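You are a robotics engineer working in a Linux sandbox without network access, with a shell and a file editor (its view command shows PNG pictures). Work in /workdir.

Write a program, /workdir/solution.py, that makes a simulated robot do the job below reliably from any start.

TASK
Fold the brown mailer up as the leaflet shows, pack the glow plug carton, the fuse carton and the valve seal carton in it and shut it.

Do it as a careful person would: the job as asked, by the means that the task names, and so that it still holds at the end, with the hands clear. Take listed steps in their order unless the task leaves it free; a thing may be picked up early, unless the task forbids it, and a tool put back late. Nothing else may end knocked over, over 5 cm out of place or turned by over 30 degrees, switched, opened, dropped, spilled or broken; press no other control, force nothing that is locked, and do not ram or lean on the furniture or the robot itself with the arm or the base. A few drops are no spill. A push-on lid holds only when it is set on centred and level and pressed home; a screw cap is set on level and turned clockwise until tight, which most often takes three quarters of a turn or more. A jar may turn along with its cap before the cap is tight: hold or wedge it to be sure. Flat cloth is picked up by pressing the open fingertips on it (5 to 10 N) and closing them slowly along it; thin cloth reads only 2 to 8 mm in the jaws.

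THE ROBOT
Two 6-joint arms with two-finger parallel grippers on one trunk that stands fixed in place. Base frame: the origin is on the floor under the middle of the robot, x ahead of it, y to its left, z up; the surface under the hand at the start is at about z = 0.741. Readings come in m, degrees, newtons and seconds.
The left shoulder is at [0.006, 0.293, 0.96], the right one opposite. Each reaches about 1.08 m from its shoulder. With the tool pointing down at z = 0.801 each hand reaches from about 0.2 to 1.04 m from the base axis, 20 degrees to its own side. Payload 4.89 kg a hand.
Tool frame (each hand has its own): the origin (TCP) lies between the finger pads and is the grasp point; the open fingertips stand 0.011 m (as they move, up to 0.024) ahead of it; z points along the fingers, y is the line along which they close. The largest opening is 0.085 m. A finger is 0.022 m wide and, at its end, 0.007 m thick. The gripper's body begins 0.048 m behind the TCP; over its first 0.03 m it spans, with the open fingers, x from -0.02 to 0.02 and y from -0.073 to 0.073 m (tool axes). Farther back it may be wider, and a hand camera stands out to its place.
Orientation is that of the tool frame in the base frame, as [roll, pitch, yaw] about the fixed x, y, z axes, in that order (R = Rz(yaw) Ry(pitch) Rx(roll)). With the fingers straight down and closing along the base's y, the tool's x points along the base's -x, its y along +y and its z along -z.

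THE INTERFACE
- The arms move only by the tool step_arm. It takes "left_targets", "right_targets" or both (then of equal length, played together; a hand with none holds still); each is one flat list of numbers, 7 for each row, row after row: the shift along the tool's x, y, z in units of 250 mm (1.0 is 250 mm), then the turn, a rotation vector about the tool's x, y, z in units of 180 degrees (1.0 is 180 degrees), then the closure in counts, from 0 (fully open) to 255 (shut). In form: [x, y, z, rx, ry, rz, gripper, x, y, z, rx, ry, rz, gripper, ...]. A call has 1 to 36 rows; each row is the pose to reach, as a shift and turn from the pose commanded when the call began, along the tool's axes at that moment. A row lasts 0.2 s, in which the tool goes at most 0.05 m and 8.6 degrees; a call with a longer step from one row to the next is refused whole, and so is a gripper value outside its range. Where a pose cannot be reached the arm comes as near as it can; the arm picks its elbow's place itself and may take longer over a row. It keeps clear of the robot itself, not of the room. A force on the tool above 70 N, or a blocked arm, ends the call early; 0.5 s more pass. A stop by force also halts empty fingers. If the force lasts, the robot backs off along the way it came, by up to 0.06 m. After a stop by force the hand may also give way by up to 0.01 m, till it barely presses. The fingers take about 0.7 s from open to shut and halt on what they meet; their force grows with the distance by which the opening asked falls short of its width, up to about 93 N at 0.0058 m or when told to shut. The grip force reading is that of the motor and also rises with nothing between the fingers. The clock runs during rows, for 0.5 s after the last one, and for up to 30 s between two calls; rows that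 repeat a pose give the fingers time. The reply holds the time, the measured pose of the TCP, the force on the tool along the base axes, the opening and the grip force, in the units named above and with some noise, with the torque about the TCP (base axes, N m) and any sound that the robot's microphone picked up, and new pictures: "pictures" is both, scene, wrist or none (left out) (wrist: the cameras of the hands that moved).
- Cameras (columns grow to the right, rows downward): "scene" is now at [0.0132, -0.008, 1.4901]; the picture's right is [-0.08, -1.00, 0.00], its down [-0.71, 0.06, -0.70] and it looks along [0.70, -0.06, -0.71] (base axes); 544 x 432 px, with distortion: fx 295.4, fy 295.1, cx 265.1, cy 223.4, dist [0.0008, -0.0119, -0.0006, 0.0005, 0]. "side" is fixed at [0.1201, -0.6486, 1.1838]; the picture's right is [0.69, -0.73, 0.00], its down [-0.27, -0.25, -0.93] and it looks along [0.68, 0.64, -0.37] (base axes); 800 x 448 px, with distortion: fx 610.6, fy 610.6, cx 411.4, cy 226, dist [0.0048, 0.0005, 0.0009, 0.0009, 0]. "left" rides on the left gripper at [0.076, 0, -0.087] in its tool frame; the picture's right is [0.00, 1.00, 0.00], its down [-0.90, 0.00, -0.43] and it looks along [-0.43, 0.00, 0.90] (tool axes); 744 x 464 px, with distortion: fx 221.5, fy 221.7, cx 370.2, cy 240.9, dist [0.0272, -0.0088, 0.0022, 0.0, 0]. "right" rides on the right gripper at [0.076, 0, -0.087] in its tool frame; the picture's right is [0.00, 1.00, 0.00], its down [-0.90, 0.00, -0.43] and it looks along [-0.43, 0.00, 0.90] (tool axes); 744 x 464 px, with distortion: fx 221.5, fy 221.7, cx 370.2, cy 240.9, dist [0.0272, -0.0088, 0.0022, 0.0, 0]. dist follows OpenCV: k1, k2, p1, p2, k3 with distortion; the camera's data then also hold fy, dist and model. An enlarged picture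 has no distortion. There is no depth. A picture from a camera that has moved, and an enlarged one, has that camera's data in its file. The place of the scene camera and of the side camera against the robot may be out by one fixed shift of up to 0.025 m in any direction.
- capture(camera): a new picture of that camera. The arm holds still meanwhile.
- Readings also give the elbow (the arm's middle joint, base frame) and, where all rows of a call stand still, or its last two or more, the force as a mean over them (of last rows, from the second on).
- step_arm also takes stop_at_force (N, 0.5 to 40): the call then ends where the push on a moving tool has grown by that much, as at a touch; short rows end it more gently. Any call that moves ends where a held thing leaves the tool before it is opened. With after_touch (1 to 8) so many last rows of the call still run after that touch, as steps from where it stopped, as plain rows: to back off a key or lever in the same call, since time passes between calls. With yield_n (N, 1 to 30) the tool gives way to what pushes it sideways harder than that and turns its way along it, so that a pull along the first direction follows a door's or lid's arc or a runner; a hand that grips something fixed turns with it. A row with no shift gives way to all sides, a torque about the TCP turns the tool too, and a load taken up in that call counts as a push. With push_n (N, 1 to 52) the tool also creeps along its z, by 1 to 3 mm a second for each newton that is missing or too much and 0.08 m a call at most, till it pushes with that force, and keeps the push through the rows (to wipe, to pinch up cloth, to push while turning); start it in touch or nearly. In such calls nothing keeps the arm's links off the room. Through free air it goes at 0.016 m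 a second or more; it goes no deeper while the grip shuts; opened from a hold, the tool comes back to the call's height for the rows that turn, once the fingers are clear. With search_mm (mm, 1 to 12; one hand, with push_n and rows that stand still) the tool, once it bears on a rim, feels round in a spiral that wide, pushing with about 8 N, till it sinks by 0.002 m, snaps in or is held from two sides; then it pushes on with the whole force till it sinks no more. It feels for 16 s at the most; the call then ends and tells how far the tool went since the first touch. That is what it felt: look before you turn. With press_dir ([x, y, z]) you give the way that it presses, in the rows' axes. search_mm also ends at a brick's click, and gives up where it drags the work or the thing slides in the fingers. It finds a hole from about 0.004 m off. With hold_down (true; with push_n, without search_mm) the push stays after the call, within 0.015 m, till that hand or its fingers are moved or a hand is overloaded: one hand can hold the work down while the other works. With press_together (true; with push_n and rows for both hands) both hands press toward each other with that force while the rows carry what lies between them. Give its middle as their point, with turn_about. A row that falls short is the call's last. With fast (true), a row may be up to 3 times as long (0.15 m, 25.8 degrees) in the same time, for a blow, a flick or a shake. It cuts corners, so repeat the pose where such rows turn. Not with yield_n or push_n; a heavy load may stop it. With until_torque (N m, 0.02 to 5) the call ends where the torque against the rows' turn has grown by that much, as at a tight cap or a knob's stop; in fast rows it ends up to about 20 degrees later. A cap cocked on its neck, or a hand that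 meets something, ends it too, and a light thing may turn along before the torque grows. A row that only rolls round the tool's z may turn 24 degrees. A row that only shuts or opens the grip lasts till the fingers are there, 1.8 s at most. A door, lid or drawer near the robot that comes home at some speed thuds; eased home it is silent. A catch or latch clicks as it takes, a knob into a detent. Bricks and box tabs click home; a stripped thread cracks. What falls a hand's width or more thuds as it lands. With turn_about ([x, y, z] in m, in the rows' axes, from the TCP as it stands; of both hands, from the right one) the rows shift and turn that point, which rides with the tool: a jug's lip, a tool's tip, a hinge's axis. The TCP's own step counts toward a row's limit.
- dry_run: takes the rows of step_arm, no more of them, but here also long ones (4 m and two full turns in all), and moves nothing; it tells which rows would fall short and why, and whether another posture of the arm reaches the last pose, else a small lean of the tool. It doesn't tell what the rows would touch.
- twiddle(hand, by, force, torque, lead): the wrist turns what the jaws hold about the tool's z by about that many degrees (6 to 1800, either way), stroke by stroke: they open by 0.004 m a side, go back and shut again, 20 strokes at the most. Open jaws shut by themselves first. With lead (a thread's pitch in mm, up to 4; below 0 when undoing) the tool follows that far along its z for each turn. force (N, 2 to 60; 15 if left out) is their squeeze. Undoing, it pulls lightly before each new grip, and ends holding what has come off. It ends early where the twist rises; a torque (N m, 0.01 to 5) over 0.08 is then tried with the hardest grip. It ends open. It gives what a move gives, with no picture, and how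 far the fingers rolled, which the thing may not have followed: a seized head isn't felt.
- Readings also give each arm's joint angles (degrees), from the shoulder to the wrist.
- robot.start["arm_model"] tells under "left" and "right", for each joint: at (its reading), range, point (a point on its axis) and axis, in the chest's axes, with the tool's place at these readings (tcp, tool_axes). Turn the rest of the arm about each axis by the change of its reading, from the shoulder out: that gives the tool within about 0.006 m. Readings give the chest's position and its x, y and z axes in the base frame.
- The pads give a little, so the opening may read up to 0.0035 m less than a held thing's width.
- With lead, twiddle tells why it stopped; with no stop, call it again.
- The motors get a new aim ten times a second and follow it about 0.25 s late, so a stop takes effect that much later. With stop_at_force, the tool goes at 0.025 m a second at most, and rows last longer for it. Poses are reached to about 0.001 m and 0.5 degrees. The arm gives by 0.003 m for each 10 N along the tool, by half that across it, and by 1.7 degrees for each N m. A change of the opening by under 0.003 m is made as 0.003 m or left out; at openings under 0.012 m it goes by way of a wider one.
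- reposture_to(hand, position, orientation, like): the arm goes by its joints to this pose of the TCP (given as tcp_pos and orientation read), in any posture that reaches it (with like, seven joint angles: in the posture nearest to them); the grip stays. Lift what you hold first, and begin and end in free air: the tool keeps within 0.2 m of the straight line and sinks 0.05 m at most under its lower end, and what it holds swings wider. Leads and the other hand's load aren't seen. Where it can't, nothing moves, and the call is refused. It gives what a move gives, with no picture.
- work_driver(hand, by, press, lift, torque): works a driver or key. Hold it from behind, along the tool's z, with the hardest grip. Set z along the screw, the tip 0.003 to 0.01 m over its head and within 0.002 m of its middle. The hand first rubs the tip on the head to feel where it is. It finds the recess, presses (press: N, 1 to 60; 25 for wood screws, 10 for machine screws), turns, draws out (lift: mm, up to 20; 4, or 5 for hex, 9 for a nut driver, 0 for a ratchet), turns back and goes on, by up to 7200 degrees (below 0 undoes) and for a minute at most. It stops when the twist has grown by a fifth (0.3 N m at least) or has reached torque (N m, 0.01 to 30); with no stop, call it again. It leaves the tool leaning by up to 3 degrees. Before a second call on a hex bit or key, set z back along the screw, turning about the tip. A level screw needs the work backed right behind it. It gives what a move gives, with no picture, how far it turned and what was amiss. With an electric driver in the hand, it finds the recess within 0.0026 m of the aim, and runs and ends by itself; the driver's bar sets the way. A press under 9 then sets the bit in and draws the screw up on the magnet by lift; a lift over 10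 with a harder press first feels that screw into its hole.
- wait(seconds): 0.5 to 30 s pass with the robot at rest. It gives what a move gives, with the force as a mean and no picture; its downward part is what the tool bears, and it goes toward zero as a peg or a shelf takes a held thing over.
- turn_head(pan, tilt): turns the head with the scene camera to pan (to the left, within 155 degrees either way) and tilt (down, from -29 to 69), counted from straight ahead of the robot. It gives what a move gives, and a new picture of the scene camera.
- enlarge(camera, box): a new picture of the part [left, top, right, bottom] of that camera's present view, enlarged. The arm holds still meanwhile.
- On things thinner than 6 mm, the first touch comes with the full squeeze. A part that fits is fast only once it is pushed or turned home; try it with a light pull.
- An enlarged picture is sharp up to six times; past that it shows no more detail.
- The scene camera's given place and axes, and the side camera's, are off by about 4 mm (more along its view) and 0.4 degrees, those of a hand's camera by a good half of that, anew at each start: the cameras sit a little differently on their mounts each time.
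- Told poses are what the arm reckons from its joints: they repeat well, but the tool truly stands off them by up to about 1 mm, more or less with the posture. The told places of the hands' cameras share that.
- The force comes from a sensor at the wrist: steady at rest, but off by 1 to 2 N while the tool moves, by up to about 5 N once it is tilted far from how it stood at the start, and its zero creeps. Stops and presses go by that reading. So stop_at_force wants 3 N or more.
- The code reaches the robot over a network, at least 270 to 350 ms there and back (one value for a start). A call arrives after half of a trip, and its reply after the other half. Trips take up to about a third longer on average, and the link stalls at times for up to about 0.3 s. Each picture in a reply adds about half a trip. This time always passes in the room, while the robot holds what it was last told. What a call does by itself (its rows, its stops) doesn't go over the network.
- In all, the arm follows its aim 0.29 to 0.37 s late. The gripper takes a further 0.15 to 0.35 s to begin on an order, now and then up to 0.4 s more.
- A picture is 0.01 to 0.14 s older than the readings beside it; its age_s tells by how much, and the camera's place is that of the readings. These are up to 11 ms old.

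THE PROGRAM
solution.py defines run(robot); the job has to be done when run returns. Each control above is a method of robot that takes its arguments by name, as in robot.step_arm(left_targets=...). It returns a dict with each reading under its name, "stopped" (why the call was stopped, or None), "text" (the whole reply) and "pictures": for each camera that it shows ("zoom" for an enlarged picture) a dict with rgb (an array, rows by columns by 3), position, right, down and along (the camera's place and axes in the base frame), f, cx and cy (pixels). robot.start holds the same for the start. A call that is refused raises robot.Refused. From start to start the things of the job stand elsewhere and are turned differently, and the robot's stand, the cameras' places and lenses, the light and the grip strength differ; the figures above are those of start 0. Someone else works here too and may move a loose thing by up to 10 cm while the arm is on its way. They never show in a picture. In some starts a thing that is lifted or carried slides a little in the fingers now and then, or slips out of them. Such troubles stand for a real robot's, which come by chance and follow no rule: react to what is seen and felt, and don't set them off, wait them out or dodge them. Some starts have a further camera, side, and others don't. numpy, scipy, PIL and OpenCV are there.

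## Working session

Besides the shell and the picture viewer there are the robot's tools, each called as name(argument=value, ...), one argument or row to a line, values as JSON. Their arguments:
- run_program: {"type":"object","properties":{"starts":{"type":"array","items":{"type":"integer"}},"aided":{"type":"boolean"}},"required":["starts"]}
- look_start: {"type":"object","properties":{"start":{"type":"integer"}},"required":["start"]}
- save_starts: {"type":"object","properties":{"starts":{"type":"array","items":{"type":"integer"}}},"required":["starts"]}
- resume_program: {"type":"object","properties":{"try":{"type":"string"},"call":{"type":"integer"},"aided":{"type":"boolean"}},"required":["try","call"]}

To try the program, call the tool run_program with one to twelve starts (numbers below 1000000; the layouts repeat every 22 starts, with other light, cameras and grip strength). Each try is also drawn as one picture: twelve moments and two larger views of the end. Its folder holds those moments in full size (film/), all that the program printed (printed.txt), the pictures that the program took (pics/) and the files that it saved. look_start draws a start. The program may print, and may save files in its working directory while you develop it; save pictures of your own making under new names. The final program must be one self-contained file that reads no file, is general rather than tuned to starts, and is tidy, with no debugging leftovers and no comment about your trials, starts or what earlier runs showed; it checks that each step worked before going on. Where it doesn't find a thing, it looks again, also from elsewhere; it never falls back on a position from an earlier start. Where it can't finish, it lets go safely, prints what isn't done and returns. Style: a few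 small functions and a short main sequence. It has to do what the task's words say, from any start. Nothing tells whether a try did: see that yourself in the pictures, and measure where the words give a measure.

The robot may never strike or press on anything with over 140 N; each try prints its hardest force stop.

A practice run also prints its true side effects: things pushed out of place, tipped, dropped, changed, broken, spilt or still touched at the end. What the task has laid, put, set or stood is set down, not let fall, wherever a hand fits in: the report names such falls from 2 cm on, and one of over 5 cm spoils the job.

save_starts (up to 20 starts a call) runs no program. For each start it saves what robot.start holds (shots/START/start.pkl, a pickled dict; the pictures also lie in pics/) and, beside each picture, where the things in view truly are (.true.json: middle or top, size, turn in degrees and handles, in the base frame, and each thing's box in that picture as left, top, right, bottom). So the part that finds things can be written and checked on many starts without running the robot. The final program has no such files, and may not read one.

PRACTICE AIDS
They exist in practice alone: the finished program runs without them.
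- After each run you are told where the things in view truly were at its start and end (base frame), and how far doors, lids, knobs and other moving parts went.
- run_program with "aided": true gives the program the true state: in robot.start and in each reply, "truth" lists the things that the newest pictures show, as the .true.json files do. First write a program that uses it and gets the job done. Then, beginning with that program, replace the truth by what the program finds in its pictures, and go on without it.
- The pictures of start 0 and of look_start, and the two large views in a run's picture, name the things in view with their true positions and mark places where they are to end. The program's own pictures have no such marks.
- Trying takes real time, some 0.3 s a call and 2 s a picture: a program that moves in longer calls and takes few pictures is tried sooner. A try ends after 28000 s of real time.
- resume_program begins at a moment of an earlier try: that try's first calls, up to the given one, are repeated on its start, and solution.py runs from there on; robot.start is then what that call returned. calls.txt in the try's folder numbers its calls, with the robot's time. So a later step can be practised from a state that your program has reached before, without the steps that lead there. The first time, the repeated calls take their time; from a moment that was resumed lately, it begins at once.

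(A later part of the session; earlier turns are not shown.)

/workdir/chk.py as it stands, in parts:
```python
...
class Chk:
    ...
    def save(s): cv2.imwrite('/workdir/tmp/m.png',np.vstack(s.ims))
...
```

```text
truly, at the start (base frame, m): brown mailer middle [0.756, -0.029, 0.733], turned -133.0 degrees; glow plug carton middle [0.747, 0.321, 0.74], turned -24.0 degrees; brown mailer inside top [0.759, -0.032, 0.735], turned -133.0 degrees; fuse carton middle [0.719, -0.311, 0.74], turned -131.0 degrees; valve seal carton middle [0.881, -0.372, 0.74], turned 164.0 degrees; brown mailer front wall middle [0.689, 0.032, 0.733], turned to 0.0 degrees (shut 90.0, open 0.0); brown mailer left front ear middle [0.771, 0.12, 0.733], turned to -0.0 degrees (shut 90.0, open 0.0); brown mailer right front ear middle [0.608, -0.057, 0.733], turned to -0.0 degrees (shut 90.0, open 0.0); brown mailer right inner wall middle [0.615, -0.182, 0.733], turned to 0.0 degrees (shut 90.0, open 0.0); brown mailer right back ear middle [0.74, -0.178, 0.733], turned to 0.0 degrees (shut 90.0, open 0.0); brown mailer right wall top middle [0.64, -0.155, 0.733], turned to 0.0 degrees (shut 90.0, open 0.0); brown mailer left outer wall middle [0.846, 0.069, 0.733], turned to -0.0 degrees (shut 90.0, open 0.0); brown mailer right lid wing middle [0.812, -0.234, 0.733], turned to 0.0 degrees (shut 90.0, open 0.0); brown mailer left wall top middle [0.871, 0.096, 0.733], turned to 0.0 degrees (shut 90.0, open 0.0); brown mailer right outer wall middle [0.665, -0.127, 0.733], turned to -0.0 degrees (shut 90.0, open 0.0); brown mailer left inner wall middle [0.897, 0.124, 0.733], turned to 0.0 degrees (shut 90.0, open 0.0)
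truly, at the end (base frame, m): brown mailer middle [0.704, 0.161, 0.733], turned -91.0 degrees; glow plug carton middle [0.744, 0.175, 0.743], turned -90.0 degrees; brown mailer inside top [0.708, 0.161, 0.735], turned -91.0 degrees; fuse carton middle [0.705, 0.124, 0.743], turned -91.0 degrees; valve seal carton middle [0.696, 0.205, 0.743], turned -179.0 degrees; brown mailer left wall top middle [0.705, 0.256, 0.802], turned to 91.1 degrees (shut 90.0, open 0.0); brown mailer right wall top middle [0.703, 0.066, 0.802], turned to 91.0 degrees (shut 90.0, open 0.0); brown mailer left front ear middle [0.674, 0.257, 0.767], turned to 89.5 degrees (shut 90.0, open 0.0); brown mailer right front ear middle [0.672, 0.066, 0.767], turned to 89.5 degrees (shut 90.0, open 0.0); brown mailer left outer wall middle [0.705, 0.26, 0.768], turned to 89.6 degrees (shut 90.0, open 0.0); brown mailer right outer wall middle [0.703, 0.063, 0.768], turned to 89.6 degrees (shut 90.0, open 0.0); brown mailer left inner wall middle [0.705, 0.252, 0.768], turned to 88.3 degrees (shut 90.0, open 0.0); brown mailer left lid wing middle [0.707, 0.246, 0.774], turned to 94.6 degrees (shut 90.0, open 0.0); brown mailer right inner wall middle [0.703, 0.07, 0.768], turned to 88.4 degrees (shut 90.0, open 0.0); brown mailer right lid wing middle [0.705, 0.076, 0.774], turned to 94.8 degrees (shut 90.0, open 0.0); brown mailer right back ear middle [0.734, 0.066, 0.766], turned to 89.5 degrees (shut 90.0, open 0.0)
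truly, parts that move: brown mailer front wall turns from 90 (shut) to 0 (open) degrees: 0 at the start, -3.9 to 138.2 on the way, 89.3 at the end; brown mailer left front ear turns from 90 (shut) to 0 (open) degrees: -0 at the start, -6 to 153 on the way, 89.5 at the end; brown mailer right front ear turns from 90 (shut) to 0 (open) degrees: -0 at the start, -6 to 150.2 on the way, 89.5 at the end; brown mailer right inner wall turns from 90 (shut) to 0 (open) degrees: 0 at the start, 0 to 109.6 on the way, 88.4 at the end; brown mailer right back ear turns from 90 (shut) to 0 (open) degrees: 0 at the start, -21.1 to 152.3 on the way, 89.5 at the end; brown mailer right wall top turns from 90 (shut) to 0 (open) degrees: 0 at the start, 0 to 94.5 on the way, 91 at the end; brown mailer left outer wall turns from 90 (shut) to 0 (open) degrees: -0 at the start, -0 to 90.3 on the way, 89.6 at the end; brown mailer right lid wing turns from 90 (shut) to 0 (open) degrees: 0 at the start, 0 to 168.2 on the way, 94.8 at the end

start 600032: the program ran to its end; ended at 1034 s after 522 calls; force stops 0; side effects: none; picture: runs/119_start600032/film.png
truly, at the start (base frame, m): brown mailer middle [0.765, 0.031, 0.751], turned -93.0 degrees; glow plug carton middle [0.708, 0.433, 0.758], turned 84.0 degrees; brown mailer inside top [0.769, 0.031, 0.753], turned -93.0 degrees; fuse carton middle [0.626, -0.299, 0.757], turned -164.0 degrees; valve seal carton middle [0.644, -0.181, 0.759], turned 166.0 degrees; brown mailer right inner wall middle [0.753, -0.176, 0.751], turned to 0.0 degrees (shut 90.0, open 0.0); brown mailer right wall top middle [0.755, -0.139, 0.751], turned to 0.0 degrees (shut 90.0, open 0.0); brown mailer right front ear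 middle [0.669, -0.084, 0.751], turned to -0.0 degrees (shut 90.0, open 0.0); brown mailer right outer wall middle [0.758, -0.101, 0.751], turned to -0.0 degrees (shut 90.0, open 0.0); brown mailer right back ear middle [0.848, -0.094, 0.751], turned to 0.0 degrees (shut 90.0, open 0.0); brown mailer left front ear middle [0.682, 0.156, 0.751], turned to -0.0 degrees (shut 90.0, open 0.0); brown mailer front wall middle [0.674, 0.036, 0.751], turned to 0.0 degrees (shut 90.0, open 0.0); brown mailer left wall top middle [0.775, 0.202, 0.751], turned to 0.0 degrees (shut 90.0, open 0.0); brown mailer left inner wall middle [0.777, 0.239, 0.751], turned to 0.0 degrees (shut 90.0, open 0.0); brown mailer left outer wall middle [0.772, 0.164, 0.751], turned to -0.0 degrees (shut 90.0, open 0.0); brown mailer right lid wing middle [0.939, -0.091, 0.751], turned to 0.0 degrees (shut 90.0, open 0.0)
truly, at the end (base frame, m): brown mailer middle [0.668, 0.167, 0.751], turned -90.0 degrees; glow plug carton middle [0.708, 0.174, 0.761], turned -90.0 degrees; brown mailer inside top [0.672, 0.166, 0.753], turned -90.0 degrees; fuse carton middle [0.666, 0.126, 0.76], turned -90.0 degrees; valve seal carton middle [0.663, 0.209, 0.762], turned 180.0 degrees; brown mailer left wall top middle [0.669, 0.262, 0.82], turned to 91.4 degrees (shut 90.0, open 0.0); brown mailer right wall top middle [0.668, 0.071, 0.82], turned to 90.9 degrees (shut 90.0, open 0.0); brown mailer left front ear middle [0.637, 0.262, 0.785], turned to 89.5 degrees (shut 90.0, open 0.0); brown mailer left outer wall middle [0.669, 0.265, 0.786], turned to 89.6 degrees (shut 90.0, open 0.0); brown mailer right front ear middle [0.636, 0.072, 0.785], turned to 89.5 degrees (shut 90.0, open 0.0); brown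 mailer right outer wall middle [0.668, 0.068, 0.786], turned to 89.6 degrees (shut 90.0, open 0.0); brown mailer left inner wall middle [0.669, 0.258, 0.786], turned to 88.0 degrees (shut 90.0, open 0.0); brown mailer left lid wing middle [0.671, 0.251, 0.792], turned to 95.4 degrees (shut 90.0, open 0.0); brown mailer right inner wall middle [0.668, 0.075, 0.786], turned to 88.5 degrees (shut 90.0, open 0.0); brown mailer right lid wing middle [0.669, 0.082, 0.792], turned to 96.0 degrees (shut 90.0, open 0.0); brown mailer left back ear middle [0.7, 0.261, 0.784], turned to 89.5 degrees (shut 90.0, open 0.0)
truly, parts that move: brown mailer right inner wall turns from 90 (shut) to 0 (open) degrees: 0 at the start, 0 to 112.7 on the way, 88.5 at the end; brown mailer right wall top turns from 90 (shut) to 0 (open) degrees: 0 at the start, 0 to 94.6 on the way, 90.9 at the end; brown mailer right front ear turns from 90 (shut) to 0 (open) degrees: -0 at the start, -5.3 to 152.4 on the way, 89.5 at the end; brown mailer right outer wall turns from 90 (shut) to 0 (open) degrees: -0 at the start, -0 to 90.4 on the way, 89.6 at the end; brown mailer right back ear turns from 90 (shut) to 0 (open) degrees: 0 at the start, -21.1 to 150.8 on the way, 89.5 at the end; brown mailer left front ear turns from 90 (shut) to 0 (open) degrees: -0 at the start, -5.3 to 151.2 on the way, 89.5 at the end; brown mailer front wall turns from 90 (shut) to 0 (open) degrees: 0 at the start, -3.8 to 137.9 on the way, 89.3 at the end; brown mailer left wall top turns from 90 (shut) to 0 (open) degrees: 0 at the start, 0 to 94.8 on the way, 91.4 at the end

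start 600033: the program ran to its end; ended at 1045 s after 521 calls; force stops 0; side effects: none; picture: runs/119_start600033/film.png
truly, at the start (base frame, m): brown mailer middle [0.739, -0.081, 0.741], turned -77.0 degrees; glow plug carton middle [0.787, 0.293, 0.749], turned -56.0 degrees; brown mailer inside top [0.743, -0.08, 0.743], turned -77.0 degrees; fuse carton middle [0.971, -0.281, 0.749], turned 74.0 degrees; valve seal carton middle [0.954, -0.471, 0.749], turned -58.0 degrees; brown mailer right inner wall middle [0.785, -0.284, 0.741], turned to 0.0 degrees (shut 90.0, open 0.0); brown mailer right front ear middle [0.678, -0.218, 0.741], turned to -0.0 degrees (shut 90.0, open 0.0); brown mailer right wall top middle [0.777, -0.248, 0.741], turned to 0.0 degrees (shut 90.0, open 0.0); brown mailer left front ear middle [0.625, 0.016, 0.741], turned to -0.0 degrees (shut 90.0, open 0.0); brown mailer right outer wall middle [0.768, -0.211, 0.741], turned to -0.0 degrees (shut 90.0, open 0.0); brown mailer left inner wall middle [0.692, 0.122, 0.741], turned to 0.0 degrees (shut 90.0, open 0.0); brown mailer left wall top middle [0.701, 0.085, 0.741], turned to 0.0 degrees (shut 90.0, open 0.0); brown mailer left outer wall middle [0.709, 0.049, 0.741], turned to -0.0 degrees (shut 90.0, open 0.0); brown mailer right back ear middle [0.853, -0.178, 0.741], turned to 0.0 degrees (shut 90.0, open 0.0); brown mailer front wall middle [0.65, -0.101, 0.741], turned to 0.0 degrees (shut 90.0, open 0.0); brown mailer left back ear middle [0.799, 0.056, 0.741], turned to 0.0 degrees (shut 90.0, open 0.0)
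truly, at the end (base frame, m): brown mailer middle [0.701, 0.17, 0.741], turned -91.0 degrees; glow plug carton middle [0.741, 0.18, 0.752], turned -91.0 degrees; brown mailer inside top [0.705, 0.17, 0.743], turned -91.0 degrees; fuse carton middle [0.7, 0.135, 0.752], turned 89.0 degrees; valve seal carton middle [0.698, 0.215, 0.752], turned -1.0 degrees; brown mailer left wall top middle [0.703, 0.265, 0.81], turned to 90.9 degrees (shut 90.0, open 0.0); brown mailer right wall top middle [0.699, 0.074, 0.81], turned to 91.7 degrees (shut 90.0, open 0.0); brown mailer left front ear middle [0.672, 0.265, 0.775], turned to 89.5 degrees (shut 90.0, open 0.0); brown mailer left outer wall middle [0.704, 0.268, 0.776], turned to 89.6 degrees (shut 90.0, open 0.0); brown mailer right front ear middle [0.668, 0.075, 0.775], turned to 89.5 degrees (shut 90.0, open 0.0); brown mailer right outer wall middle [0.699, 0.071, 0.776], turned to 89.6 degrees (shut 90.0, open 0.0); brown mailer left inner wall middle [0.703, 0.261, 0.776], turned to 88.5 degrees (shut 90.0, open 0.0); brown mailer left lid wing middle [0.705, 0.254, 0.783], turned to 95.2 degrees (shut 90.0, open 0.0); brown mailer right inner wall middle [0.699, 0.078, 0.776], turned to 87.7 degrees (shut 90.0, open 0.0); brown mailer right lid wing middle [0.701, 0.085, 0.783], turned to 96.1 degrees (shut 90.0, open 0.0); brown mailer left back ear middle [0.734, 0.264, 0.774], turned to 89.5 degrees (shut 90.0, open 0.0)
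truly, parts that move: brown mailer right inner wall turns from 90 (shut) to 0 (open) degrees: 0 at the start, 0 to 110.6 on the way, 87.7 at the end; brown mailer right front ear turns from 90 (shut) to 0 (open) degrees: -0 at the start, -6.5 to 154.2 on the way, 89.5 at the end; brown mailer right wall top turns from 90 (shut) to 0 (open) degrees: 0 at the start, 0 to 94.6 on the way, 91.7 at the end; brown mailer left front ear turns from 90 (shut) to 0 (open) degrees: -0 at the start, -6.5 to 155.6 on the way, 89.5 at the end; brown mailer right outer wall turns from 90 (shut) to 0 (open) degrees: -0 at the start, -0 to 90.4 on the way, 89.6 at the end; brown mailer left inner wall turns from 90 (shut) to 0 (open) degrees: 0 at the start, 0 to 102.8 on the way, 88.5 at the end; brown mailer left wall top turns from 90 (shut) to 0 (open) degrees: 0 at the start, 0 to 94.6 on the way, 90.9 at the end; brown mailer left outer wall turns from 90 (shut) to 0 (open) degrees: -0 at the start, -0 to 90.4 on the way, 89.6 at the end
```

```bash
cd /workdir && cmp solution.py old/solution_118.py && cmp solution.py runs/119_start600033/solution.py && echo same; grep . runs/118_start*/printed.txt runs/119_start*/printed.txt; python3 - <<'E'
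import glob
from PIL import Image, ImageDraw
W,H=280,220
fs=[sorted(glob.glob(d+'/pics/*_zoom.png'))[-1] for d in sorted(glob.glob('runs/11[89]_start*'))]
M=Image.new('RGB',(W*6,H*4))
for i,f in enumerate(fs):
    im=Image.open(f).convert('RGB').resize((W,H)); ImageDraw.Draw(im).text((4,4),f.split('/')[1],fill=(255,0,0)); M.paste(im,(W*(i%6),H*(i//6)))
M.save('tmp/m119.png')
E
```

```text
same
```

View /workdir/tmp/m119.png

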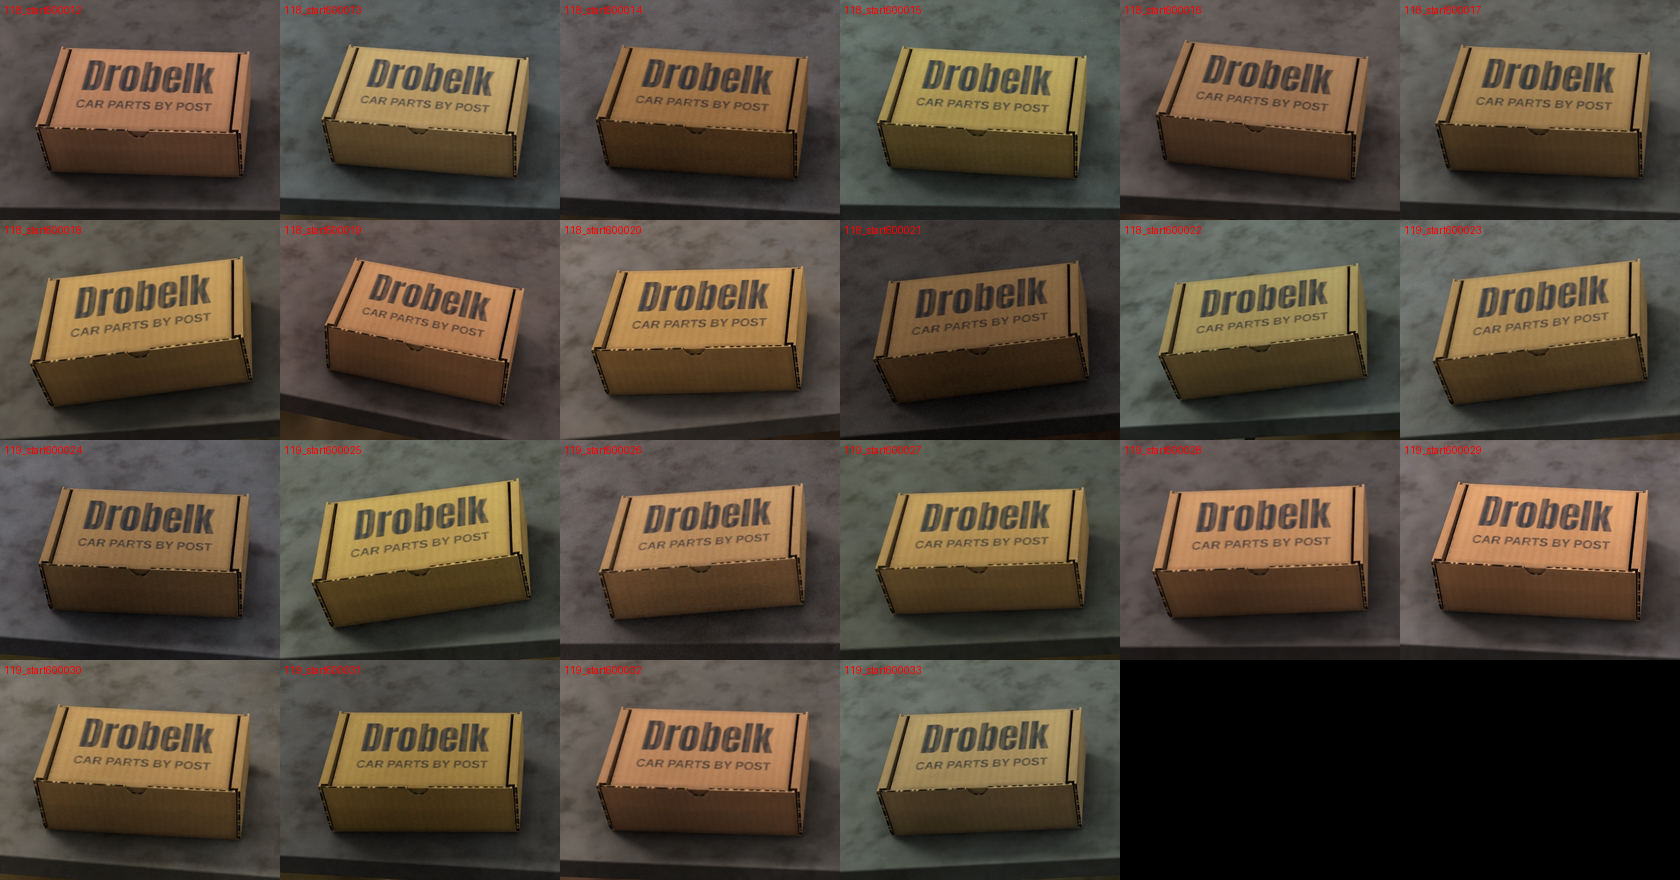

